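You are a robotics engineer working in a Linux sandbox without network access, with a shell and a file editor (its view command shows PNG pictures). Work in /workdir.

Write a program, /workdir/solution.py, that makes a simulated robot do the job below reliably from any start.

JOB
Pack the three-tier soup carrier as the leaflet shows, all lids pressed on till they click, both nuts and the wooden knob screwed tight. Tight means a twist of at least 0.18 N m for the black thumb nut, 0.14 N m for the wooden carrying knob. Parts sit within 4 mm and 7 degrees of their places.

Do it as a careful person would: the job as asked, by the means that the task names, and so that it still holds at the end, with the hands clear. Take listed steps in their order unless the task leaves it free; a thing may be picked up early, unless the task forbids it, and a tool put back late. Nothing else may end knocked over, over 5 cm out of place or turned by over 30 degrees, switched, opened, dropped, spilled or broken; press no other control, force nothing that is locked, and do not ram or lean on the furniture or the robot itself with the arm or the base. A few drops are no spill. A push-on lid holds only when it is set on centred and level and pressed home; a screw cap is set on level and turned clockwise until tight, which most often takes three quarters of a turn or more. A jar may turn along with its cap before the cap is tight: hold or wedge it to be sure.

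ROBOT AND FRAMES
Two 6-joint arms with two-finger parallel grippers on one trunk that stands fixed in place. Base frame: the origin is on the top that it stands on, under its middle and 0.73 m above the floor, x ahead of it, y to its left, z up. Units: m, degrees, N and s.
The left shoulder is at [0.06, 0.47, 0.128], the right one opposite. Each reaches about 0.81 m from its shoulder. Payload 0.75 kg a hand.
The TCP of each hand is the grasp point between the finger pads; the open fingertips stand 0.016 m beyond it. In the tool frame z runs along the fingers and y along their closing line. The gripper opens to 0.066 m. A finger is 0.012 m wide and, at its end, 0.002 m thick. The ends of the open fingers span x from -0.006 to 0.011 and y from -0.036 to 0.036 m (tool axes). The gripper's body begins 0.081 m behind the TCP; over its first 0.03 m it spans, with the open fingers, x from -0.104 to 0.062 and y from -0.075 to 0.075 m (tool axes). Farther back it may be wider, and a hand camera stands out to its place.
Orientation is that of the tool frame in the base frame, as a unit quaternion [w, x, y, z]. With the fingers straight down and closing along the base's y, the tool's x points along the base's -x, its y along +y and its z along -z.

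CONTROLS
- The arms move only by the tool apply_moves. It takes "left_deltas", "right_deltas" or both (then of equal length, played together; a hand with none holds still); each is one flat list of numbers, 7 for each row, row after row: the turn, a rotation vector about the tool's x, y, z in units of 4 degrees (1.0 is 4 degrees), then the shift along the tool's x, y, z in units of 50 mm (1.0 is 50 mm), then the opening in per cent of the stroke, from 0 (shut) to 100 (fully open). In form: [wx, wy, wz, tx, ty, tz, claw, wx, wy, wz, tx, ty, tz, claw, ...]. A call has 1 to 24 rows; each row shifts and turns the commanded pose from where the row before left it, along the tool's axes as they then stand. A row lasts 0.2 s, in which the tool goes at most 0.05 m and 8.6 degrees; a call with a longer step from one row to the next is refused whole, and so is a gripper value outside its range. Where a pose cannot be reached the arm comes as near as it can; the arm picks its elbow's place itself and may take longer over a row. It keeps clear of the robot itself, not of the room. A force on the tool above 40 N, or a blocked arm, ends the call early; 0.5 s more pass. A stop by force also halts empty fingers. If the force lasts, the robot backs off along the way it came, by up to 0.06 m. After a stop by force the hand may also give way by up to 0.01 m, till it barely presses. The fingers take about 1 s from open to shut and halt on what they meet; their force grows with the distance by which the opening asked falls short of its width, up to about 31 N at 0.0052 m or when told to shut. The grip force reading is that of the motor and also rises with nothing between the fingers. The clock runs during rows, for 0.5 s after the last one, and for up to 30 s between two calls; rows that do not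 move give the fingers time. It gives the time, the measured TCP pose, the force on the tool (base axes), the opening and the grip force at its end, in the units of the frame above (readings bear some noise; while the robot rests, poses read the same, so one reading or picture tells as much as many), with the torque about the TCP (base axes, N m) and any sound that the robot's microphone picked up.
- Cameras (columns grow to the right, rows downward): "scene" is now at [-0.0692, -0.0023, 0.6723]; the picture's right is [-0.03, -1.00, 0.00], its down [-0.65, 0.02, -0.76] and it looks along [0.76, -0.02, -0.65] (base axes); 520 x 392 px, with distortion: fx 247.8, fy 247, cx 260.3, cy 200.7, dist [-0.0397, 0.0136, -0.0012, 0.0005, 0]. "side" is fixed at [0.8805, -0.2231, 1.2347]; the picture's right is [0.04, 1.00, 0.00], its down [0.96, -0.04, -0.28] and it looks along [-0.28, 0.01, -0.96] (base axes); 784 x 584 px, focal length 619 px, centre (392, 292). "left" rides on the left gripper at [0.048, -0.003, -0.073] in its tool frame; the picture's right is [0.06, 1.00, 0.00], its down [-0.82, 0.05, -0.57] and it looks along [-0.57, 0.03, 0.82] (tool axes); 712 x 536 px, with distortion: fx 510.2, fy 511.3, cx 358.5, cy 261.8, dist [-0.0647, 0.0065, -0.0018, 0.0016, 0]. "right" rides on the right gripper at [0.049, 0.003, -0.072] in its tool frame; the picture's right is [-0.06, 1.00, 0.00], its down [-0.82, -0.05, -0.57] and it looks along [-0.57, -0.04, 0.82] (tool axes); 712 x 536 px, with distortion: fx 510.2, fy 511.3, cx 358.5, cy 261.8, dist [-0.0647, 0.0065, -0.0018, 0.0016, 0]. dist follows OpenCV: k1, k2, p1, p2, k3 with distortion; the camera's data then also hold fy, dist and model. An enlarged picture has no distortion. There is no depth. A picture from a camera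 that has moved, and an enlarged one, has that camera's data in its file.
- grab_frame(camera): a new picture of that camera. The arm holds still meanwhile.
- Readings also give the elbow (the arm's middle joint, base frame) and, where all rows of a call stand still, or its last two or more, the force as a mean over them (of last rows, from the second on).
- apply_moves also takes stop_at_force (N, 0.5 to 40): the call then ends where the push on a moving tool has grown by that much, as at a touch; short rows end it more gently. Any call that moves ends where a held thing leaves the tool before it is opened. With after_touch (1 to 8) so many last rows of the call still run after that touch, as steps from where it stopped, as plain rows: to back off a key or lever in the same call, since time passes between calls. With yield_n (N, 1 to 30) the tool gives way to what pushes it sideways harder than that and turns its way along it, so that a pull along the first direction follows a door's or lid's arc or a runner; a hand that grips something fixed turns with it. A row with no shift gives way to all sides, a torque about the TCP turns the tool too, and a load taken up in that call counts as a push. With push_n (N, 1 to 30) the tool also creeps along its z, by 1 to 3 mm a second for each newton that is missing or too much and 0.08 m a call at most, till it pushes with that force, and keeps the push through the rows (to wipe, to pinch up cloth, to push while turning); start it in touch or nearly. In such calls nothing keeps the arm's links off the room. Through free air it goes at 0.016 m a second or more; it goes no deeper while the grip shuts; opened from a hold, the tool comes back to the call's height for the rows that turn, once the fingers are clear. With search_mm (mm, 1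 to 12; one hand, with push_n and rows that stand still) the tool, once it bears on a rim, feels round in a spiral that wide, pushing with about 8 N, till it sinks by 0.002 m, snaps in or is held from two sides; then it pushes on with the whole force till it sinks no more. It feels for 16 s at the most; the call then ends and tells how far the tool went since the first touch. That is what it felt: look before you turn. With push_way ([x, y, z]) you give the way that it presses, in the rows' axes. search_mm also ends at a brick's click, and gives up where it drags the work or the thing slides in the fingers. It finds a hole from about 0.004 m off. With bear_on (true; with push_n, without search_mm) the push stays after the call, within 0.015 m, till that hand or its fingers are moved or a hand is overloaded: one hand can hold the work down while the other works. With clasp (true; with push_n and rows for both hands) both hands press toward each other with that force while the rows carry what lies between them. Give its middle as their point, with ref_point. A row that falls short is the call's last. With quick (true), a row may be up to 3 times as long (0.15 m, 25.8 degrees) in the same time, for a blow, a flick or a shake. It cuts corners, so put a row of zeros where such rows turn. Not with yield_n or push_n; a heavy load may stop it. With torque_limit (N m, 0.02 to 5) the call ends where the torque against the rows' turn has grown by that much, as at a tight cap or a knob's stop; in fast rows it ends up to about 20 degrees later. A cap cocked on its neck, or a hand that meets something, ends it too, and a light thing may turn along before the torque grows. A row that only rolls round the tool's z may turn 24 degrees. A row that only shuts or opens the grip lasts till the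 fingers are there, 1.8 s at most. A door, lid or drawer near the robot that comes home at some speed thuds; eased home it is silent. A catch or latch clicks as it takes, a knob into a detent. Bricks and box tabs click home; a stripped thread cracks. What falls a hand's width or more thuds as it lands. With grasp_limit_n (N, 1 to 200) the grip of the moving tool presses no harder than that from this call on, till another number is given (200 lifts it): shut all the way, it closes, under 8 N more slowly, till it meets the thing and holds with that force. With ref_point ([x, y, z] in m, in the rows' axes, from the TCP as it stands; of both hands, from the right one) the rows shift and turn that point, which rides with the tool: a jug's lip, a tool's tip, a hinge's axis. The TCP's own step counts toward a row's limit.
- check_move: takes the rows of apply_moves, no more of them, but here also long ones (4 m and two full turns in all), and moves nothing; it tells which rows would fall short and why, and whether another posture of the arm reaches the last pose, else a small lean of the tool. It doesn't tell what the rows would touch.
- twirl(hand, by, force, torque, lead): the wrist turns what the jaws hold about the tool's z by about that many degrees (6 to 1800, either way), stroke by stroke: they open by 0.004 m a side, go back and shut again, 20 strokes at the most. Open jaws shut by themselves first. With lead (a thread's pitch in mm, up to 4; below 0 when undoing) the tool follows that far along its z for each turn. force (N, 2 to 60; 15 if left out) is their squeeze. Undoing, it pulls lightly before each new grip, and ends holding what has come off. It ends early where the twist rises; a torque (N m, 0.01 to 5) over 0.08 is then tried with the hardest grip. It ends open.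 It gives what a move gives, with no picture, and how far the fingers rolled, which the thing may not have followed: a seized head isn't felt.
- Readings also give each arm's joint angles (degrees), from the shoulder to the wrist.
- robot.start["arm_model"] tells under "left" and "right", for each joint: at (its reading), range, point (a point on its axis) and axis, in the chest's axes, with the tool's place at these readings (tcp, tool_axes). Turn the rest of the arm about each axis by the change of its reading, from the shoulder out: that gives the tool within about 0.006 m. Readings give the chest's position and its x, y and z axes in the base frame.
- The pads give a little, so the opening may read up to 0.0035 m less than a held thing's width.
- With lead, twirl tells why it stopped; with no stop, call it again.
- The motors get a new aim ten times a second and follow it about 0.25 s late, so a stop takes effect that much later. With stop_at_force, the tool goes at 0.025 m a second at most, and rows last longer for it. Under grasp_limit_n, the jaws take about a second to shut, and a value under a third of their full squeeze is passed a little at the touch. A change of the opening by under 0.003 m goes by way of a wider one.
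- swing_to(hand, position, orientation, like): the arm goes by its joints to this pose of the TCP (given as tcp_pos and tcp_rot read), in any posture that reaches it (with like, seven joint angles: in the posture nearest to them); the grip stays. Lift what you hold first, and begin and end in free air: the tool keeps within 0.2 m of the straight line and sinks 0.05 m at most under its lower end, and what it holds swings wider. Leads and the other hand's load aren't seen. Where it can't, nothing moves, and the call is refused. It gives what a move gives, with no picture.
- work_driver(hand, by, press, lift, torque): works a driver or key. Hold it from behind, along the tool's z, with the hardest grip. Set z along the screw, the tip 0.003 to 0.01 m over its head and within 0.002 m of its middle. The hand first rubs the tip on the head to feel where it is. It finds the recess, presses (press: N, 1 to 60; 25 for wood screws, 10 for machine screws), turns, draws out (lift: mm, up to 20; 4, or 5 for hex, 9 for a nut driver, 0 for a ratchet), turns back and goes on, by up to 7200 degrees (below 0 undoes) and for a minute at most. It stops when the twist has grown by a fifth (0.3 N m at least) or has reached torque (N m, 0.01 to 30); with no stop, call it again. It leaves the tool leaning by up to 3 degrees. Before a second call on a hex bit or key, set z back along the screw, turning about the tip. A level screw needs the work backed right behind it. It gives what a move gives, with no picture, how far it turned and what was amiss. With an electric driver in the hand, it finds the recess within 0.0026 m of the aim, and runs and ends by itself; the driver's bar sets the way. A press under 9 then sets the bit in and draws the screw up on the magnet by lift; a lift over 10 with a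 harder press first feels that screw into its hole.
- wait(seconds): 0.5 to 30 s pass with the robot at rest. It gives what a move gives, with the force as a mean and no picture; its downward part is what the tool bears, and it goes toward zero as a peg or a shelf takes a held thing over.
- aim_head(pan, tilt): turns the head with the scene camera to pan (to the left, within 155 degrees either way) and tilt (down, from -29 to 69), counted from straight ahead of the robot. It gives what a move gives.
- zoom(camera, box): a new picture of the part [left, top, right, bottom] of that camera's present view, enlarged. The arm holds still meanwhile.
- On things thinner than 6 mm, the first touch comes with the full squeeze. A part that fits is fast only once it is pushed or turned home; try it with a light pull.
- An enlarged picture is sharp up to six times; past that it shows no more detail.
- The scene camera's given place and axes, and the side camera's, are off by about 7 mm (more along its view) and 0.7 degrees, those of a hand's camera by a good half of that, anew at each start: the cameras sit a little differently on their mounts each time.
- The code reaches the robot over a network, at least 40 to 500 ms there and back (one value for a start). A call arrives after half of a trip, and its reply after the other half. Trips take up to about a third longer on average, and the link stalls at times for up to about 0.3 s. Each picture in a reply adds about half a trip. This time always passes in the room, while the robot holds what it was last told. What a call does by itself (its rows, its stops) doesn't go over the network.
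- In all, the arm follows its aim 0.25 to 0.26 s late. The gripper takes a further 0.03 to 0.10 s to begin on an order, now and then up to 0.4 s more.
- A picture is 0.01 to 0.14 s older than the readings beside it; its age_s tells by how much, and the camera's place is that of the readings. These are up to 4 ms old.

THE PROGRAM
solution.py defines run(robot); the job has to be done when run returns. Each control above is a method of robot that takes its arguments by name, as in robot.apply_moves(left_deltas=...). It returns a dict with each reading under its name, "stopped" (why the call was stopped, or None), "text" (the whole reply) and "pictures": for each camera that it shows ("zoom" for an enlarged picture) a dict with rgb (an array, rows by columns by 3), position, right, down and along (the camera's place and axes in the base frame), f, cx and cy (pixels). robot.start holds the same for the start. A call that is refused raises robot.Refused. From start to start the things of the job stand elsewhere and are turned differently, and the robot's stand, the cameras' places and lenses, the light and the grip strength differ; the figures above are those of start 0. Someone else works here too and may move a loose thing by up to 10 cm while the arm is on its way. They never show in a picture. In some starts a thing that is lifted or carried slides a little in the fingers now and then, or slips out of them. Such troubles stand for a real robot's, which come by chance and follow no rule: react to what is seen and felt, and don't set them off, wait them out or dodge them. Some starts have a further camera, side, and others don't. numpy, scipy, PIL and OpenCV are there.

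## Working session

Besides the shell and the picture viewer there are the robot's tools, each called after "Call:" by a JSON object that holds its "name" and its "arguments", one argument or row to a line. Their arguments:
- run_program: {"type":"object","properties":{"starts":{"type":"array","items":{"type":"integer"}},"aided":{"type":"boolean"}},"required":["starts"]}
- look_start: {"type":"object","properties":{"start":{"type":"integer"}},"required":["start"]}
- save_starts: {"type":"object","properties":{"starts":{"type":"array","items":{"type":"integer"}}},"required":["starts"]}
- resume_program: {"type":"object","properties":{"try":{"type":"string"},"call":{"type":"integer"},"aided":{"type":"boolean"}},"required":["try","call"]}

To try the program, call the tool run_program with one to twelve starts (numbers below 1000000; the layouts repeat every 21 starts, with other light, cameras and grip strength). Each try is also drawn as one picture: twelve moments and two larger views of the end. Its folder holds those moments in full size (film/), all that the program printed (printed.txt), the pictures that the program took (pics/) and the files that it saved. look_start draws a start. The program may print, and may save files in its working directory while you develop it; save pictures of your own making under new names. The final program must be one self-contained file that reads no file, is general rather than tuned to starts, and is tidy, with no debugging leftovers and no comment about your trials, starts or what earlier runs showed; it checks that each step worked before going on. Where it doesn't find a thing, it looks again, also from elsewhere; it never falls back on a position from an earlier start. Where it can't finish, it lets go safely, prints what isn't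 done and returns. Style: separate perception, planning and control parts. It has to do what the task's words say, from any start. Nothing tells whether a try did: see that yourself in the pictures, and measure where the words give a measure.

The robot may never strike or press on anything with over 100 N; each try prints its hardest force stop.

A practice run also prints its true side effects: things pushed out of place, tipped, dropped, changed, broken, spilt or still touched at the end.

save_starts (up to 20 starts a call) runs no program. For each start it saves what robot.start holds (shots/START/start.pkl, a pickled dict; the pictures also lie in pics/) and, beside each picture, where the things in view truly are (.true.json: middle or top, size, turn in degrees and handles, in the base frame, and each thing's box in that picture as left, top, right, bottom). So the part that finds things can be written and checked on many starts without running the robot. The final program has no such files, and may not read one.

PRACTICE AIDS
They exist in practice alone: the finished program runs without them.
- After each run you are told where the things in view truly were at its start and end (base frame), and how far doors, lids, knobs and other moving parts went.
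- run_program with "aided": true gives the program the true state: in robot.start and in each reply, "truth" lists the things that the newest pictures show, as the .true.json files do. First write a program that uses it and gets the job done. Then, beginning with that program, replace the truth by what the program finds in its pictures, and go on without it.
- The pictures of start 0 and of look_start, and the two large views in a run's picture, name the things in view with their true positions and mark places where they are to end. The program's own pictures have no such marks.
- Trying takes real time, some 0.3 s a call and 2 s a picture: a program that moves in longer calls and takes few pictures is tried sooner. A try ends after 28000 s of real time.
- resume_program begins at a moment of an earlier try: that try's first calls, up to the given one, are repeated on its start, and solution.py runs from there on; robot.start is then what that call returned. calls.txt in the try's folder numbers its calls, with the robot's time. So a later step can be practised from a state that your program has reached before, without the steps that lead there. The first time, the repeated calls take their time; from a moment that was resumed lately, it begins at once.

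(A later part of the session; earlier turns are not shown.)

Call:
{"name": "run_program", "arguments": {
  "starts": [90,94,72,74,119,71,103,101,62,70,75,86]
}}

```text
start 90: the program ran to its end; ended at 2474 s after 1852 calls; force stops 0; side effects: none; picture: runs/041_start90/film.png
truly, at the start (base frame, m): carrier frame middle [0.415, -0.015, 0.093], turned -4.0 degrees; blue tin middle [0.342, -0.394, 0.034], turned -128.0 degrees; green tin middle [0.556, -0.437, 0.034], turned -171.0 degrees; red soup tin middle [0.38, 0.437, 0.034], turned -175.0 degrees; mini roll middle [0.672, -0.154, 0.015], turned 122.0 degrees; mini roll middle [0.567, -0.008, 0.015], turned -84.0 degrees; mini roll middle [0.633, -0.042, 0.015], turned -127.0 degrees; mini roll middle [0.414, -0.154, 0.024], turned 90.0 degrees; chutney pot middle [0.575, 0.068, 0.015], turned -32.0 degrees; oil phial middle [0.608, 0.474, 0.028], turned 8.0 degrees; chutney pot middle [0.653, -0.32, 0.019], turned 92.0 degrees; oil phial middle [0.331, 0.275, 0.028], turned 88.0 degrees; carrier yoke middle [0.41, 0.174, 0.026], turned -179.0 degrees; carrier spoon middle [0.485, 0.251, 0.083], turned 91.0 degrees; chutney lid middle [0.431, -0.22, 0.017], turned -109.0 degrees; chutney lid middle [0.53, -0.183, 0.017], turned -165.0 degrees
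truly, at the end (base frame, m): carrier frame middle [0.371, 0.054, 0.093], turned 25.0 degrees; blue tin middle [0.372, 0.054, 0.033], turned -155.0 degrees; green tin middle [0.372, 0.055, 0.079], turned -155.0 degrees; red soup tin middle [0.372, 0.054, 0.125], turned -155.0 degrees; mini roll middle [0.403, 0.042, 0.027], turned -150.0 degrees; mini roll middle [0.341, 0.066, 0.027], turned -26.0 degrees; mini roll middle [0.384, 0.087, 0.027], turned -73.0 degrees; mini roll middle [0.359, 0.022, 0.027], turned -8.0 degrees; chutney pot middle [0.397, 0.068, 0.072], turned 37.0 degrees; oil phial middle [0.356, 0.089, 0.077], turned -57.0 degrees; chutney pot middle [0.347, 0.044, 0.072], turned 71.0 degrees; oil phial middle [0.388, 0.019, 0.077], turned 68.0 degrees; carrier yoke middle [0.371, 0.055, 0.179], turned 24.0 degrees; carrier spoon middle [0.401, -0.01, 0.082], turned 25.0 degrees; chutney lid middle [0.347, 0.044, 0.082], turned 159.0 degrees; chutney lid middle [0.397, 0.068, 0.082], turned -153.0 degrees
finished

start 94: the program ran to its end; ended at 2339 s after 1568 calls; force stops 0; side effects: none; picture: runs/041_start94/film.png
truly, at the start (base frame, m): carrier frame middle [0.519, -0.05, 0.093], turned -5.0 degrees; blue tin middle [0.447, -0.468, 0.034], turned 41.0 degrees; green tin middle [0.65, -0.496, 0.034], turned 177.0 degrees; red soup tin middle [0.391, 0.34, 0.034], turned -100.0 degrees; mini roll middle [0.391, -0.211, 0.024], turned 166.0 degrees; mini roll middle [0.383, -0.027, 0.015], turned 36.0 degrees; mini roll middle [0.467, -0.208, 0.024], turned 176.0 degrees; mini roll middle [0.247, -0.32, 0.015], turned 23.0 degrees; chutney pot middle [0.581, -0.289, 0.024], turned -27.0 degrees;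 oil phial middle [0.367, -0.093, 0.019], turned 141.0 degrees; chutney pot middle [0.705, -0.321, 0.021], turned 75.0 degrees; oil phial middle [0.373, 0.213, 0.028], turned 84.0 degrees; carrier yoke middle [0.465, 0.105, 0.026], turned -180.0 degrees; carrier spoon middle [0.541, 0.18, 0.083], turned 90.0 degrees; chutney lid middle [0.677, -0.009, 0.008], turned 106.0 degrees; chutney lid middle [0.676, -0.248, 0.017], turned 143.0 degrees
truly, at the end (base frame, m): carrier frame middle [0.409, -0.022, 0.093], turned -60.0 degrees; blue tin middle [0.409, -0.021, 0.033], turned -61.0 degrees; green tin middle [0.409, -0.022, 0.079], turned -61.0 degrees; red soup tin middle [0.408, -0.021, 0.125], turned 120.0 degrees; mini roll middle [0.417, 0.011, 0.027], turned 64.0 degrees; mini roll middle [0.442, -0.031, 0.027], turned -33.0 degrees; mini roll middle [0.4, -0.054, 0.027], turned -110.0 degrees; mini roll middle [0.375, -0.01, 0.027], turned 24.0 degrees; chutney pot middle [0.395, 0.001, 0.072], turned 78.0 degrees; oil phial middle [0.376, -0.04, 0.077], turned 82.0 degrees; chutney pot middle [0.423, -0.047, 0.072], turned -47.0 degrees; oil phial middle [0.443, -0.002, 0.077], turned 83.0 degrees; carrier yoke middle [0.409, -0.022, 0.179], turned 119.0 degrees; carrier spoon middle [0.346, -0.056, 0.082], turned 120.0 degrees; chutney lid middle [0.423, -0.047, 0.083], turned 61.0 degrees; chutney lid middle [0.395, 0.001, 0.083], turned -112.0 degrees
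finished

start 72: the program ran to its end; ended at 2772 s after 1621 calls; force stops 0; side effects: none; picture: runs/041_start72/film.png
truly, at the start (base frame, m): carrier frame middle [0.52, 0.012, 0.093], turned 90.0 degrees; blue tin middle [0.348, -0.362, 0.032], turned 156.0 degrees; green tin middle [0.655, -0.427, 0.034], turned -178.0 degrees; red soup tin middle [0.377, 0.387, 0.034], turned 83.0 degrees; mini roll middle [0.402, -0.221, 0.024], turned 90.0 degrees; mini roll middle [0.383, -0.026, 0.015], turned 169.0 degrees; mini roll middle [0.476, -0.237, 0.024], turned 95.0 degrees; mini roll middle [0.679, -0.036, 0.015], turned -129.0 degrees; chutney pot middle [0.507, -0.437, 0.024], turned 49.0 degrees; oil phial middle [0.686, 0.033, 0.019], turned 146.0 degrees; chutney pot middle [0.549, -0.179, 0.024], turned -65.0 degrees; oil phial middle [0.505, 0.218, 0.028], turned 95.0 degrees; carrier yoke middle [0.465, 0.155, 0.026], turned -180.0 degrees; carrier spoon middle [0.541, 0.23, 0.083], turned 90.0 degrees; chutney lid middle [0.702, -0.287, 0.015], turned 165.0 degrees; chutney lid middle [0.482, -0.136, 0.017], turned -176.0 degrees
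truly, at the end (base frame, m): carrier frame middle [0.419, -0.045, 0.093], turned 141.0 degrees; blue tin middle [0.419, -0.046, 0.033], turned -39.0 degrees; green tin middle [0.419, -0.046, 0.079], turned 141.0 degrees; red soup tin middle [0.419, -0.046, 0.125], turned 141.0 degrees; mini roll middle [0.387, -0.048, 0.027], turned -131.0 degrees; mini roll middle [0.423, -0.078, 0.027], turned 74.0 degrees; mini roll middle [0.419, -0.009, 0.027], turned 177.0 degrees; mini roll middle [0.452, -0.042, 0.027], turned 133.0 degrees; chutney pot middle [0.396, -0.028, 0.072], turned -170.0 degrees; oil phial middle [0.444, -0.016, 0.077], turned 48.0 degrees; chutney pot middle [0.44, -0.064, 0.072], turned -133.0 degrees; oil phial middle [0.395, -0.076, 0.077], turned 10.0 degrees; carrier yoke middle [0.42, -0.046, 0.179], turned 140.0 degrees; carrier spoon middle [0.466, 0.011, 0.082], turned 137.0 degrees; chutney lid middle [0.44, -0.064, 0.083], turned 174.0 degrees; chutney lid middle [0.396, -0.028, 0.083], turned -170.0 degrees
finished

start 74: the program ran to its end; ended at 2162 s after 1152 calls; force stops 0; side effects: none; picture: runs/041_start74/film.png
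truly, at the start (base frame, m): carrier frame middle [0.51, 0.05, 0.093], turned 90.0 degrees; blue tin middle [0.45, -0.336, 0.034], turned 90.0 degrees; green tin middle [0.674, -0.387, 0.034], turned 93.0 degrees; red soup tin middle [0.396, 0.463, 0.034], turned 4.0 degrees; mini roll middle [0.379, 0.015, 0.015], turned 42.0 degrees; mini roll middle [0.392, -0.131, 0.024], turned -129.0 degrees; mini roll middle [0.254, -0.179, 0.015], turned 150.0 degrees; mini roll middle [0.48, -0.131, 0.024], turned 90.0 degrees; chutney pot middle [0.561, -0.198, 0.024], turned 90.0 degrees; oil phial middle [0.585, 0.194, 0.028], turned 74.0 degrees; chutney pot middle [0.561, -0.13, 0.024], turned 90.0 degrees; oil phial middle [0.345, 0.253, 0.01], turned 88.0 degrees; carrier yoke middle [0.465, 0.205, 0.026], turned -180.0 degrees; carrier spoon middle [0.541, 0.28, 0.083], turned 90.0 degrees; chutney lid middle [0.641, -0.16, 0.017], turned 74.0 degrees; chutney lid middle [0.488, -0.204, 0.017], turned 32.0 degrees
truly, at the end (base frame, m): carrier frame middle [0.447, -0.007, 0.093], turned 74.0 degrees; blue tin middle [0.447, -0.006, 0.033], turned 74.0 degrees; green tin middle [0.447, -0.006, 0.079], turned 74.0 degrees; red soup tin middle [0.446, -0.005, 0.125], turned -106.0 degrees; mini roll middle [0.477, 0.01, 0.027], turned -108.0 degrees; mini roll middle [0.419, -0.025, 0.027], turned 126.0 degrees; mini roll middle [0.429, 0.022, 0.027], turned 165.0 degrees; mini roll middle [0.465, -0.038, 0.027], turned -20.0 degrees; chutney pot middle [0.454, 0.02, 0.072], turned 119.0 degrees; oil phial middle [0.484, -0.016, 0.077], turned -121.0 degrees; chutney pot middle [0.438, -0.032, 0.072], turned -47.0 degrees; oil phial middle [0.409, 0.004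, 0.077], turned 68.0 degrees; carrier yoke middle [0.447, -0.006, 0.179], turned 73.0 degrees; carrier spoon middle [0.541, 0.28, 0.083], turned 90.0 degrees; chutney lid middle [0.438, -0.032, 0.083], turned 12.0 degrees; chutney lid middle [0.454, 0.02, 0.083], turned 105.0 degrees
('too many')
                                       ^^^^^^^^^^^^^^^^^^^^^^^^^^
KeyError: 'too many'

start 119: the program ran to its end; ended at 2777 s after 1601 calls; force stops 0; side effects: none; picture: runs/041_start119/film.png
truly, at the start (base frame, m): carrier frame middle [0.46, 0.05, 0.093], turned 90.0 degrees; blue tin middle [0.395, -0.31, 0.034], turned 90.0 degrees; green tin middle [0.615, -0.296, 0.034], turned 90.0 degrees; red soup tin middle [0.448, 0.473, 0.034], turned -87.0 degrees; mini roll middle [0.191, -0.207, 0.015], turned 72.0 degrees; mini roll middle [0.435, -0.146, 0.024], turned -167.0 degrees; mini roll middle [0.329, -0.003, 0.015], turned 48.0 degrees; mini roll middle [0.282, -0.254, 0.015], turned -55.0 degrees; chutney pot middle [0.512, -0.088, 0.024], turned -43.0 degrees; oil phial middle [0.318, 0.33, 0.028], turned 158.0 degrees; chutney pot middle [0.624, -0.041, 0.015], turned 26.0 degrees; oil phial middle [0.613, 0.118, 0.019], turned 157.0 degrees; carrier yoke middle [0.415, 0.205, 0.026], turned -180.0 degrees; carrier spoon middle [0.491, 0.28, 0.083], turned 90.0 degrees; chutney lid middle [0.526, -0.157, 0.017], turned -1.0 degrees; chutney lid middle [0.609, 0.047, 0.008], turned 132.0 degrees
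truly, at the end (base frame, m): carrier frame middle [0.371, 0.083, 0.093], turned 145.0 degrees; blue tin middle [0.372, 0.083, 0.033], turned -36.0 degrees; green tin middle [0.371, 0.083, 0.079], turned 145.0 degrees; red soup tin middle [0.372, 0.083, 0.125], turned -36.0 degrees; mini roll middle [0.338, 0.077, 0.027], turned -42.0 degrees; mini roll middle [0.407, 0.089, 0.027], turned -109.0 degrees; mini roll middle [0.378, 0.049, 0.027], turned 115.0 degrees; mini roll middle [0.367, 0.117, 0.027], turned -121.0 degrees; chutney pot middle [0.348, 0.1, 0.072], turned 56.0 degrees; oil phial middle [0.348, 0.05, 0.077], turned -163.0 degrees; chutney pot middle [0.395, 0.066, 0.072], turned -128.0 degrees; oil phial middle [0.394, 0.116, 0.077], turned -149.0 degrees; carrier yoke middle [0.37, 0.082, 0.179], turned -36.0 degrees; carrier spoon middle [0.416, 0.146, 0.082], turned -35.0 degrees; chutney lid middle [0.348, 0.1, 0.082], turned 68.0 degrees; chutney lid middle [0.395, 0.066, 0.082], turned 155.0 degrees
finished

start 71: the program ran to its end; ended at 2122 s after 1413 calls; force stops 0; side effects: none; picture: runs/041_start71/film.png
truly, at the start (base frame, m): carrier frame middle [0.51, -0.05, 0.093], turned 90.0 degrees; blue tin middle [0.405, -0.498, 0.034], turned 87.0 degrees; green tin middle [0.63, -0.427, 0.034], turned 17.0 degrees; red soup tin middle [0.394, 0.317, 0.034], turned 75.0 degrees; mini roll middle [0.452, -0.366, 0.024], turned -123.0 degrees; mini roll middle [0.402, -0.205, 0.024], turned 90.0 degrees; mini roll middle [0.247, -0.339, 0.015], turned -119.0 degrees; mini roll middle [0.66, -0.082, 0.015], turned -49.0 degrees; chutney pot middle [0.379, -0.127, 0.015], turned 41.0 degrees; oil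 phial middle [0.693, 0.211, 0.028], turned 171.0 degrees; chutney pot middle [0.594, -0.24, 0.024], turned -128.0 degrees; oil phial middle [0.719, 0.249, 0.01], turned -95.0 degrees; carrier yoke middle [0.475, 0.105, 0.026], turned 157.0 degrees; carrier spoon middle [0.542, 0.18, 0.083], turned 90.0 degrees; chutney lid middle [0.491, -0.21, 0.017], turned -2.0 degrees; chutney lid middle [0.655, -0.157, 0.013], turned -177.0 degrees
truly, at the end (base frame, m): carrier frame middle [0.396, -0.084, 0.093], turned 146.0 degrees; blue tin middle [0.395, -0.084, 0.033], turned -33.0 degrees; green tin middle [0.397, -0.085, 0.079], turned 146.0 degrees; red soup tin middle [0.396, -0.085, 0.125], turned 146.0 degrees; mini roll middle [0.388, -0.05, 0.027], turned 139.0 degrees; mini roll middle [0.402, -0.119, 0.027], turned -80.0 degrees; mini roll middle [0.361, -0.093, 0.027], turned -66.0 degrees; mini roll middle [0.43, -0.078, 0.027], turned 114.0 degrees; chutney pot middle [0.373, -0.07, 0.072], turned 82.0 degrees; oil phial middle [0.375, -0.116, 0.077], turned 137.0 degrees; chutney pot middle [0.42, -0.1, 0.072], turned 166.0 degrees; oil phial middle [0.418, -0.053, 0.077], turned 108.0 degrees; carrier yoke middle [0.395, -0.084, 0.179], turned 146.0 degrees; carrier spoon middle [0.435, -0.026, 0.082], turned 146.0 degrees; chutney lid middle [0.373, -0.07, 0.083], turned 99.0 degrees; chutney lid middle [0.42, -0.1, 0.083], turned 136.0 degrees
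finished

start 103: the program ran to its end; ended at 2399 s after 1412 calls; force stops 0; side effects: none; picture: runs/041_start103/film.png
truly, at the start (base frame, m): carrier frame middle [0.46, 0.0, 0.093], turned 90.0 degrees; blue tin middle [0.36, -0.44, 0.034], turned -60.0 degrees; green tin middle [0.626, -0.416, 0.034], turned 47.0 degrees; red soup tin middle [0.338, 0.388, 0.034], turned 137.0 degrees; mini roll middle [0.218, -0.256, 0.015], turned -109.0 degrees; mini roll middle [0.394, -0.292, 0.024], turned -26.0 degrees; mini roll middle [0.476, -0.129, 0.024], turned 145.0 degrees; mini roll middle [0.589, -0.098, 0.015], turned 104.0 degrees; chutney pot middle [0.661, -0.071, 0.015], turned 42.0 degrees; oil phial middle [0.326, -0.085, 0.019], turned -30.0 degrees; chutney pot middle [0.568, -0.165, 0.024], turned -30.0 degrees; oil phial middle [0.641, 0.214, 0.028], turned -58.0 degrees; carrier yoke middle [0.415, 0.155, 0.026], turned -180.0 degrees; carrier spoon middle [0.491, 0.23, 0.083], turned 90.0 degrees; chutney lid middle [0.648, -0.207, 0.016], turned -152.0 degrees; chutney lid middle [0.627, 0.074, 0.008], turned -103.0 degrees
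truly, at the end (base frame, m): carrier frame middle [0.375, -0.034, 0.093], turned 146.0 degrees; blue tin middle [0.375, -0.034, 0.033], turned 146.0 degrees; green tin middle [0.376, -0.034, 0.079], turned 146.0 degrees; red soup tin middle [0.376, -0.034, 0.125], turned 146.0 degrees; mini roll middle [0.342, -0.041, 0.027], turned -66.0 degrees; mini roll middle [0.367, -0.001, 0.027], turned -136.0 degrees; mini roll middle [0.381, -0.068, 0.027], turned -37.0 degrees; mini roll middle [0.41, -0.026, 0.027], turned 67.0 degrees; chutney pot middle [0.4, -0.049, 0.072], turned 39.0 degrees; oil phial middle [0.355, -0.065, 0.077], turned -20.0 degrees; chutney pot middle [0.352, -0.019, 0.072], turned 86.0 degrees; oil phial middle [0.398, -0.002, 0.077], turned -153.0 degrees; carrier yoke middle [0.375, -0.034, 0.179], turned 146.0 degrees; carrier spoon middle [0.415, 0.025, 0.082], turned 146.0 degrees; chutney lid middle [0.352, -0.019, 0.082], turned -54.0 degrees; chutney lid middle [0.4, -0.049, 0.082], turned -123.0 degrees
finished

start 101: the program ran to its end; ended at 2713 s after 1418 calls; force stops 0; side effects: none; picture: runs/041_start101/film.png
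truly, at the start (base frame, m): carrier frame middle [0.46, 0.05, 0.093], turned 90.0 degrees; blue tin middle [0.359, -0.303, 0.034], turned 80.0 degrees; green tin middle [0.589, -0.329, 0.034], turned 8.0 degrees; red soup tin middle [0.29, 0.411, 0.032], turned 15.0 degrees; mini roll middle [0.43, -0.104, 0.024], turned 70.0 degrees; mini roll middle [0.331, 0.056, 0.015], turned -34.0 degrees; mini roll middle [0.667, -0.11, 0.015], turned -58.0 degrees; mini roll middle [0.516, -0.081, 0.024], turned -159.0 degrees; chutney pot middle [0.359, -0.165, 0.024], turned -15.0 degrees; oil phial middle [0.518, 0.327, 0.028], turned 127.0 degrees; chutney pot middle [0.609, 0.087, 0.015], turned -106.0 degrees; oil phial middle [0.673, 0.32, 0.019], turned -90.0 degrees; carrier yoke middle [0.411, 0.219, 0.026], turned -178.0 degrees; carrier spoon middle [0.485, 0.296, 0.083], turned 92.0 degrees; chutney lid middle [0.634, -0.015, 0.008], turned -59.0 degrees; chutney lid middle [0.607, -0.188, 0.017], turned 62.0 degrees
truly, at the end (base frame, m): carrier frame middle [0.348, 0.065, 0.093], turned 64.0 degrees; blue tin middle [0.347, 0.066, 0.033], turned 64.0 degrees; green tin middle [0.347, 0.065, 0.079], turned 65.0 degrees; red soup tin middle [0.347, 0.065, 0.125], turned 64.0 degrees; mini roll middle [0.316, 0.055, 0.027], turned -25.0 degrees; mini roll middle [0.359, 0.034, 0.027], turned 101.0 degrees; mini roll middle [0.335, 0.101, 0.027], turned -176.0 degrees; mini roll middle [0.379, 0.078, 0.027], turned 25.0 degrees; chutney pot middle [0.335, 0.041, 0.072], turned -99.0 degrees; oil phial middle [0.382, 0.049, 0.077], turned -153.0 degrees; chutney pot middle [0.358, 0.091, 0.072], turned -26.0 degrees; oil phial middle [0.311, 0.083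, 0.077], turned -100.0 degrees; carrier yoke middle [0.347, 0.066, 0.179], turned -115.0 degrees; carrier spoon middle [0.413, 0.033, 0.082], turned 66.0 degrees; chutney lid middle [0.358, 0.091, 0.083], turned 95.0 degrees; chutney lid middle [0.335, 0.041, 0.083], turned 97.0 degrees
finished

start 62: the program ran to its end; ended at 1493 s after 775 calls; force stops 0; side effects: none; picture: runs/041_start62/film.png
truly, at the start (base frame, m): carrier frame middle [0.542, 0.004, 0.093], turned -77.0 degrees; blue tin middle [0.42, -0.438, 0.034], turned -5.0 degrees; green tin middle [0.606, -0.385, 0.034], turned 87.0 degrees; red soup tin middle [0.367, 0.404, 0.034], turned -68.0 degrees; mini roll middle [0.429, -0.323, 0.024], turned -177.0 degrees; mini roll middle [0.472, -0.162, 0.024], turned 180.0 degrees; mini roll middle [0.381, 0.0, 0.015], turned 22.0 degrees; mini roll middle [0.355, -0.295, 0.02], turned 137.0 degrees; chutney pot middle [0.462, -0.261, 0.024], turned 58.0 degrees; oil phial middle [0.676, 0.203, 0.028], turned -94.0 degrees; chutney pot middle [0.707, -0.398, 0.019], turned 99.0 degrees; oil phial middle [0.49, 0.285, 0.028], turned -20.0 degrees; carrier yoke middle [0.465, 0.155, 0.026], turned -180.0 degrees; carrier spoon middle [0.541, 0.23, 0.083], turned 90.0 degrees; chutney lid middle [0.628, -0.193, 0.017], turned 129.0 degrees; chutney lid middle [0.552, -0.222, 0.017], turned 83.0 degrees
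truly, at the end (base frame, m): carrier frame middle [0.415, -0.068, 0.093], turned -95.0 degrees; blue tin middle [0.413, -0.068, 0.033], turned 85.0 degrees; green tin middle [0.414, -0.069, 0.079], turned 85.0 degrees; red soup tin middle [0.367, 0.404, 0.034], turned -68.0 degrees; mini roll middle [0.439, -0.047, 0.027], turned 148.0 degrees; mini roll middle [0.435, -0.096, 0.027], turned 7.0 degrees; mini roll middle [0.389, -0.093, 0.027], turned -148.0 degrees; mini roll middle [0.392, -0.042, 0.027], turned 94.0 degrees; chutney pot middle [0.416, -0.042, 0.073], turned 114.0 degrees; oil phial middle [0.676, 0.203, 0.028], turned -94.0 degrees; chutney pot middle [0.411, -0.098, 0.073], turned 42.0 degrees; oil phial middle [0.49, 0.285, 0.028], turned -20.0 degrees; carrier yoke middle [0.465, 0.155, 0.026], turned -180.0 degrees; carrier spoon middle [0.541, 0.23, 0.083], turned 90.0 degrees; chutney lid middle [0.411, -0.098, 0.083], turned 22.0 degrees; chutney lid middle [0.416, -0.042, 0.083], turned 138.0 degrees
('too many')
                                       ^^^^^^^^^^^^^^^^^^^^^^^^^^
KeyError: 'too many'

start 70: the program ran to its end; ended at 2129 s after 1392 calls; force stops 0; side effects: none; picture: runs/041_start70/film.png
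truly, at the start (base frame, m): carrier frame middle [0.516, -0.037, 0.093], turned 96.0 degrees; blue tin middle [0.445, -0.41, 0.034], turned 90.0 degrees; green tin middle [0.645, -0.452, 0.034], turned -24.0 degrees; red soup tin middle [0.445, 0.308, 0.034], turned 90.0 degrees; mini roll middle [0.346, -0.309, 0.018], turned 180.0 degrees; mini roll middle [0.402, -0.205, 0.024], turned 90.0 degrees; mini roll middle [0.537, -0.286, 0.024], turned 178.0 degrees; mini roll middle [0.605, -0.284, 0.024], turned -123.0 degrees; chutney pot middle [0.306, -0.428, 0.015], turned -22.0 degrees; oil phial middle [0.492, 0.145, 0.028], turned -99.0 degrees; chutney pot middle [0.537, -0.184, 0.024], turned 170.0 degrees; oil phial middle [0.272, 0.237, 0.019], turned 136.0 degrees; carrier yoke middle [0.465, 0.105, 0.026], turned -180.0 degrees; carrier spoon middle [0.542, 0.18, 0.083], turned 90.0 degrees; chutney lid middle [0.699, -0.105, 0.008], turned 105.0 degrees; chutney lid middle [0.671, -0.019, 0.008], turned 138.0 degrees
truly, at the end (base frame, m): carrier frame middle [0.407, -0.088, 0.093], turned 152.0 degrees; blue tin middle [0.407, -0.088, 0.033], turned 152.0 degrees; green tin middle [0.408, -0.088, 0.079], turned -28.0 degrees; red soup tin middle [0.408, -0.089, 0.125], turned 152.0 degrees; mini roll middle [0.374, -0.098, 0.027], turned -172.0 degrees; mini roll middle [0.397, -0.055, 0.027], turned 59.0 degrees; mini roll middle [0.417, -0.121, 0.027], turned 15.0 degrees; mini roll middle [0.441, -0.076, 0.027], turned -119.0 degrees; chutney pot middle [0.382, -0.076, 0.072], turned -125.0 degrees; oil phial middle [0.427, -0.054, 0.077], turned 157.0 degrees; chutney pot middle [0.432, -0.103, 0.072], turned 68.0 degrees; oil phial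 middle [0.39, -0.121, 0.077], turned -102.0 degrees; carrier yoke middle [0.407, -0.088, 0.179], turned 152.0 degrees; carrier spoon middle [0.443, -0.02, 0.082], turned 152.0 degrees; chutney lid middle [0.382, -0.076, 0.083], turned -73.0 degrees; chutney lid middle [0.432, -0.103, 0.083], turned 109.0 degrees
finished

start 75: the program ran to its end; ended at 2242 s after 1413 calls; force stops 0; side effects: none; picture: runs/041_start75/film.png
truly, at the start (base frame, m): carrier frame middle [0.548, -0.064, 0.093], turned 90.0 degrees; blue tin middle [0.461, -0.502, 0.034], turned 78.0 degrees; green tin middle [0.675, -0.446, 0.034], turned -57.0 degrees; red soup tin middle [0.375, 0.34, 0.034], turned -138.0 degrees; mini roll middle [0.213, -0.299, 0.015], turned -147.0 degrees; mini roll middle [0.719, -0.232, 0.02], turned 31.0 degrees; mini roll middle [0.387, -0.174, 0.019], turned -11.0 degrees; mini roll middle [0.469, -0.236, 0.024], turned -173.0 degrees; chutney pot middle [0.686, -0.044, 0.015], turned 62.0 degrees; oil phial middle [0.535, 0.289, 0.028], turned 27.0 degrees; chutney pot middle [0.562, -0.228, 0.024], turned 33.0 degrees; oil phial middle [0.374, -0.032, 0.019], turned -138.0 degrees; carrier yoke middle [0.469, 0.115, 0.026], turned -180.0 degrees; carrier spoon middle [0.545, 0.19, 0.083], turned 90.0 degrees; chutney lid middle [0.414, -0.305, 0.017], turned -113.0 degrees; chutney lid middle [0.695, -0.14, 0.008], turned 3.0 degrees
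truly, at the end (base frame, m): carrier frame middle [0.426, -0.098, 0.093], turned 144.0 degrees; blue tin middle [0.426, -0.098, 0.033], turned -35.0 degrees; green tin middle [0.426, -0.097, 0.079], turned -35.0 degrees; red soup tin middle [0.426, -0.098, 0.125], turned -36.0 degrees; mini roll middle [0.392, -0.105, 0.027], turned -164.0 degrees; mini roll middle [0.46, -0.092, 0.027], turned -152.0 degrees; mini roll middle [0.433, -0.132, 0.027], turned 51.0 degrees; mini roll middle [0.42, -0.064, 0.027], turned 141.0 degrees; chutney pot middle [0.449, -0.113, 0.072], turned 42.0 degrees; oil phial middle [0.45, -0.065, 0.077], turned 93.0 degrees; chutney pot middle [0.402, -0.081, 0.072], turned 148.0 degrees; oil phial middle [0.404, -0.128, 0.077], turned -82.0 degrees; carrier yoke middle [0.426, -0.097, 0.179], turned 144.0 degrees; carrier spoon middle [0.466, -0.04, 0.082], turned 144.0 degrees; chutney lid middle [0.402, -0.081, 0.083], turned 33.0 degrees; chutney lid middle [0.449, -0.113, 0.083], turned -107.0 degrees
finished

start 86: the program ran to its end; ended at 2215 s after 1394 calls; force stops 0; side effects: none; picture: runs/041_start86/film.png
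truly, at the start (base frame, m): carrier frame middle [0.42, -0.007, 0.093], turned -165.0 degrees; blue tin middle [0.37, -0.437, 0.034], turned -88.0 degrees; green tin middle [0.604, -0.408, 0.034], turned -60.0 degrees; red soup tin middle [0.321, 0.367, 0.034], turned 57.0 degrees; mini roll middle [0.237, -0.258, 0.015], turned 40.0 degrees; mini roll middle [0.389, -0.315, 0.024], turned -89.0 degrees; mini roll middle [0.529, -0.247, 0.024], turned 54.0 degrees; mini roll middle [0.459, -0.251, 0.024], turned 125.0 degrees; chutney pot middle [0.613, -0.229, 0.024], turned -132.0 degrees; oil phial middle [0.619, 0.19, 0.028], turned -131.0 degrees; chutney pot middle [0.441, -0.158, 0.024], turned -178.0 degrees; oil phial middle [0.509, 0.393, 0.028], turned 168.0 degrees; carrier yoke middle [0.415, 0.155, 0.026], turned 180.0 degrees; carrier spoon middle [0.492, 0.23, 0.083], turned 90.0 degrees; chutney lid middle [0.583, 0.058, 0.008], turned -91.0 degrees; chutney lid middle [0.63, -0.07, 0.008], turned -169.0 degrees
truly, at the end (base frame, m): carrier frame middle [0.388, -0.038, 0.093], turned 145.0 degrees; blue tin middle [0.388, -0.038, 0.033], turned 145.0 degrees; green tin middle [0.388, -0.038, 0.079], turned -35.0 degrees; red soup tin middle [0.388, -0.039, 0.125], turned 145.0 degrees; mini roll middle [0.354, -0.044, 0.027], turned 64.0 degrees; mini roll middle [0.381, -0.004, 0.027], turned 162.0 degrees; mini roll middle [0.42, -0.03, 0.027], turned -38.0 degrees; mini roll middle [0.393, -0.072, 0.027], turned -123.0 degrees; chutney pot middle [0.41, -0.055, 0.072], turned 160.0 degrees; oil phial middle [0.411, -0.006, 0.077], turned 134.0 degrees; chutney pot middle [0.365, -0.023, 0.072], turned -167.0 degrees; oil phial middle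 [0.366, -0.071, 0.077], turned 44.0 degrees; carrier yoke middle [0.387, -0.037, 0.179], turned 145.0 degrees; carrier spoon middle [0.428, 0.022, 0.082], turned 145.0 degrees; chutney lid middle [0.365, -0.023, 0.083], turned -59.0 degrees; chutney lid middle [0.41, -0.055, 0.083], turned 157.0 degrees
finished
```

```bash
cd /workdir; for s in 90 94 72 74 119 71 103 101 62 70 75 86; do echo "== $s"; grep -E "UNABLE|stopped|FIND|FOUND|leant|thud|REFUSED|STATION| off " runs/041_start$s/log.txt | grep -v torque | sed -E "s/; the commanded.*one//" | cut -c1-175; done
```

```text
== 90
104 237s STATION [364.3 55.2] 27 max trouble 4.1
271 487s UNABLE the roll is not in the hand as it should be ['bring', 'f', 'take', 'check_held']
656 949s UNABLE the pot lid does not go in ['fill', 'bring', 'insert', 'grope']
785 1080s UNABLE the pot lid does not go in ['fill', 'bring', 'insert', 'grope']
841 1160s     off [44.1 42.0 18.1] dq [13.6 0.2 -6.2 -15.3 9.8 41.2] q [-82.0 19.4 57.8 23.0 98.5 -82.8] F [-4.8 10.2 -5.2]
924 1218s UNABLE the pot lid does not go in ['fill', 'bring', 'insert', 'grope']
== 94
122 285s STATION [406.2 -16.4] -60 max trouble 5.9
440 736s TEXT apply_moves ['stopped in row 7 (right hand): the held thing left the tool']
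440 736s UNABLE stopped in row 7 (right hand): the held thing left the tool ['take', 'lift', 'follow', 'play_through']
474 793s     off [-0.2 0.3 -11.1] dq [0.0 1.7 -1.4 0.1 0.7 -0.0] q [19.6 57.5 32.7 0.3 69.7 6.3] F [24.5 8.5 -1.5]
== 72
100 262s STATION [421.1 -34.3] 145 max trouble 4.9
255 508s UNABLE the frame is not where it was ['insert', 'leave', 'inspect', 'check_standing']
271 531s UNABLE there is no room or reach for the hand at the roll ['fill', 'bring', 'f', 'take']
== 74
99 266s STATION [418.1 -10.4] 90 max trouble 5.8
165 380s     off [1.7 0.3 6.2] dq [-0.1 -0.2 -0.8 0.1 0.5 -0.0] q [48.6 56.9 32.5 19.8 88.0 96.0] F [-2.1 -3.2 -4.5]
241 515s UNABLE no hand can take the roll ['f', 'fill', 'bring', 'plan_move']
396 770s     off [0.4 0.6 10.1] dq [0.0 -0.9 -0.2 0.0 0.2 0.6] q [48.1 39.1 55.6 7.2 75.3 -39.8] F [-2.6 -2.8 14.6]
397 771s UNABLE the right hand is held up ['f', 'settle', 'f', 'expect']
532 1034s     off [4.1 -3.7 11.0] dq [-0.6 -1.0 -0.4 -0.1 0.2 -0.2] q [49.4 27.4 63.4 -2.6 80.2 8.9] F [-1.8 -3.9 4.3]
533 1035s UNABLE the right hand is held up ['travel', 'follow', 'f', 'expect']
1062 1996s UNABLE the fingers missed the nut ['fill', 'screw', 'f', 'stroke']
1072 2021s TEXT apply_moves ['stopped in row 11 (left hand): the held thing left the tool']
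1091 2044s TEXT apply_moves ['stopped in row 9 (left hand): the held thing left the tool']
1099 2047s UNABLE the nut is not where it was ['f', 'fill', 'screw', 'check_standing']
1118 2082s     off [-3.3 -1.5 -17.7] dq [-0.2 1.1 0.9 -0.7 0.1 -0.3] q [-53.9 31.4 52.0 26.6 75.8 -45.2] F [-2.3 1.0 -14.0]
1119 2083s UNABLE the left hand is held up ['lift', 'follow', 'f', 'expect']
1136 2119s UNABLE the frame is not where it was ['f', 'take', 'inspect', 'check_standing']
1144 2140s UNABLE the frame is not where it was ['f', 'take', 'inspect', 'check_standing']
1152 2161s UNABLE the frame is not where it was ['f', 'take', 'inspect', 'check_standing']
== 119
101 270s STATION [370.3 76.1] 144 max trouble 4.0
267 561s UNABLE the roll is not where it was ['f', 'take', 'inspect', 'check_standing']
270 566s FIND roll [413.9 299.6 0.0]
273 570s FOUND roll [464.0 260.7 9.0] tilt 0
701 1318s     off [-0.4 1.0 -9.9] dq [0.1 0.3 1.2 -0.0 -0.8 0.1] q [-33.5 57.2 26.6 2.7 81.1 -5.9] F [20.3 -13.7 0.8]
882 1586s UNABLE the nut is not where it was ['f', 'take', 'inspect', 'check_standing']
883 1591s FIND nut [250.4 399.6 0.0]
886 1596s FOUND nut [250.4 399.6 0.0] tilt 0
890 1608s UNABLE the nut is not where it was ['f', 'take', 'inspect', 'check_standing']
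891 1613s FIND nut [250.4 399.6 0.0]
894 1618s FOUND nut [250.3 399.5 -0.0] tilt 0
898 1630s UNABLE the nut is not where it was ['f', 'take', 'inspect', 'check_standing']
899 1636s FIND nut [250.3 399.5 0.0]
902 1641s FOUND nut [250.3 399.6 0.0] tilt 0
906 1653s UNABLE the nut is not where it was ['f', 'take', 'inspect', 'check_standing']
907 1658s FIND nut [250.3 399.6 0.0]
910 1663s FOUND nut [250.3 399.6 0.0] tilt 0
== 71
99 236s STATION [397.2 -85.1] 145 max trouble 6.0
== 103
117 294s STATION [373.3 -34.3] 145 max trouble 3.2
556 1002s     off [1.3 -0.6 9.5] dq [0.0 -0.3 -1.1 0.0 0.8 -0.1] q [-36.6 61.0 30.4 5.4 58.5 -8.6] F [7.0 -6.0 1.7]
== 101
97 273s STATION [361.3 91.0] 60 max trouble 3.6
1135 2201s TEXT apply_moves ['stopped in row 11 (left hand): the held thing left the tool']
1142 2204s UNABLE the frame is not where it was ['f', 'fill', 'screw', 'check_standing']
1156 2241s     off [-3.2 -2.7 -13.1] dq [0.3 0.4 1.2 -0.6 0.2 0.3] q [60.5 20.4 68.7 2.4 62.0 -9.7] F [-7.6 -12.6 -17.0]
1157 2242s UNABLE the right hand is held up ['lift', 'follow', 'f', 'expect']
1160 2247s     off [-2.1 -2.1 9.8] dq [0.1 -1.0 -0.2 0.1 0.8 -0.7] q [60.5 20.5 72.8 2.5 57.8 -9.9] F [-6.0 -10.6 3.6]
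1175 2285s     off [-0.5 -1.6 -18.7] dq [-0.0 1.3 1.0 -0.0 0.2 0.2] q [62.8 24.4 59.3 -3.7 76.3 8.5] F [-2.3 -7.2 -19.3]
1176 2287s UNABLE the right hand is held up ['lift', 'follow', 'f', 'expect']
1187 2312s UNABLE the frame is not where it was ['f', 'take', 'inspect', 'check_standing']
== 62
102 246s STATION [412.1 -40.3] -76 max trouble 4.5
268 486s UNABLE no hand can take the roll ['f', 'fill', 'bring', 'plan_move']
571 931s     off [47.0 -23.8 49.9] dq [-5.4 -3.3 -2.7 -3.0 -0.9 -1.4] q [57.4 13.2 98.1 -30.4 51.6 58.0] F [17.6 -2.4 29.7]
572 932s UNABLE the right hand is held up ['travel', 'follow', 'f', 'expect']
587 949s UNABLE the frame is not where it was ['press', 'withdraw', 'inspect', 'check_standing']
594 955s FIND frame [428.1 -64.0 0.0]
645 1120s UNABLE the frame is nowhere to be seen ['recover', 'f', 'find_again', 'seek']
687 1245s UNABLE the pot lid is nowhere to be seen ['fill', 'bring', 'choose_part', 'seek']
730 1364s UNABLE the pot lid is nowhere to be seen ['fill', 'bring', 'choose_part', 'seek']
775 1492s UNABLE the pot lid is nowhere to be seen ['fill', 'bring', 'choose_part', 'seek']
== 70
79 213s STATION [403.2 -85.1] 152 max trouble 11.9
88 231s UNABLE the fingers missed the blue tin ['fill', 'bring', 'f', 'take']
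92 238s FIND blue tin [446.5 -410.8 0.0]
95 241s FOUND blue tin [505.1 -381.2 9.0] tilt 0
533 822s     off [3.0 0.2 9.4] dq [-0.1 1.3 -4.0 -0.3 2.1 0.3] q [34.4 49.9 33.2 7.1 53.7 -17.4] F [-3.2 -2.1 0.8]
1027 1531s     off [-0.2 -3.5 10.3] dq [-0.2 -0.3 -1.2 -0.7 0.7 0.8] q [-40.3 63.5 33.1 33.5 39.9 -39.5] F [-13.9 13.0 2.2]
== 75
121 286s STATION [427.1 -94.0] 146 max trouble 3.4
737 1199s     off [2.2 -5.8 -15.1] dq [-0.1 3.2 -3.4 -0.0 1.3 1.3] q [-57.6 43.8 22.3 16.8 74.4 -26.3] F [10.9 -15.5 0.0]
738 1200s UNABLE the left hand is held up ['travel', 'follow', 'f', 'expect']
786 1265s     off [-0.1 -0.8 -6.4] dq [0.0 0.5 0.1 -0.3 -0.1 0.7] q [-53.8 39.1 48.1 5.7 52.3 -11.9] F [14.6 -21.2 -1.1]
801 1277s     off [-0.3 -1.1 -5.7] dq [-0.1 0.5 0.2 -0.1 -0.4 0.5] q [-53.7 39.0 53.7 6.2 46.8 -12.7] F [12.3 -18.9 -2.7]
== 86
78 219s STATION [382.2 -37.3] 140 max trouble 2.9
760 1224s     off [6.5 4.2 -2.6] dq [0.7 0.4 -0.3 0.1 0.5 -0.5] q [-61.3 28.0 57.4 7.4 68.9 -24.3] F [10.9 -16.0 3.6]
761 1225s UNABLE the left hand is held up ['f', 'settle', 'f', 'expect']
772 1241s UNABLE the frame is not where it was ['put_down', 'leave', 'inspect', 'check_standing']
```

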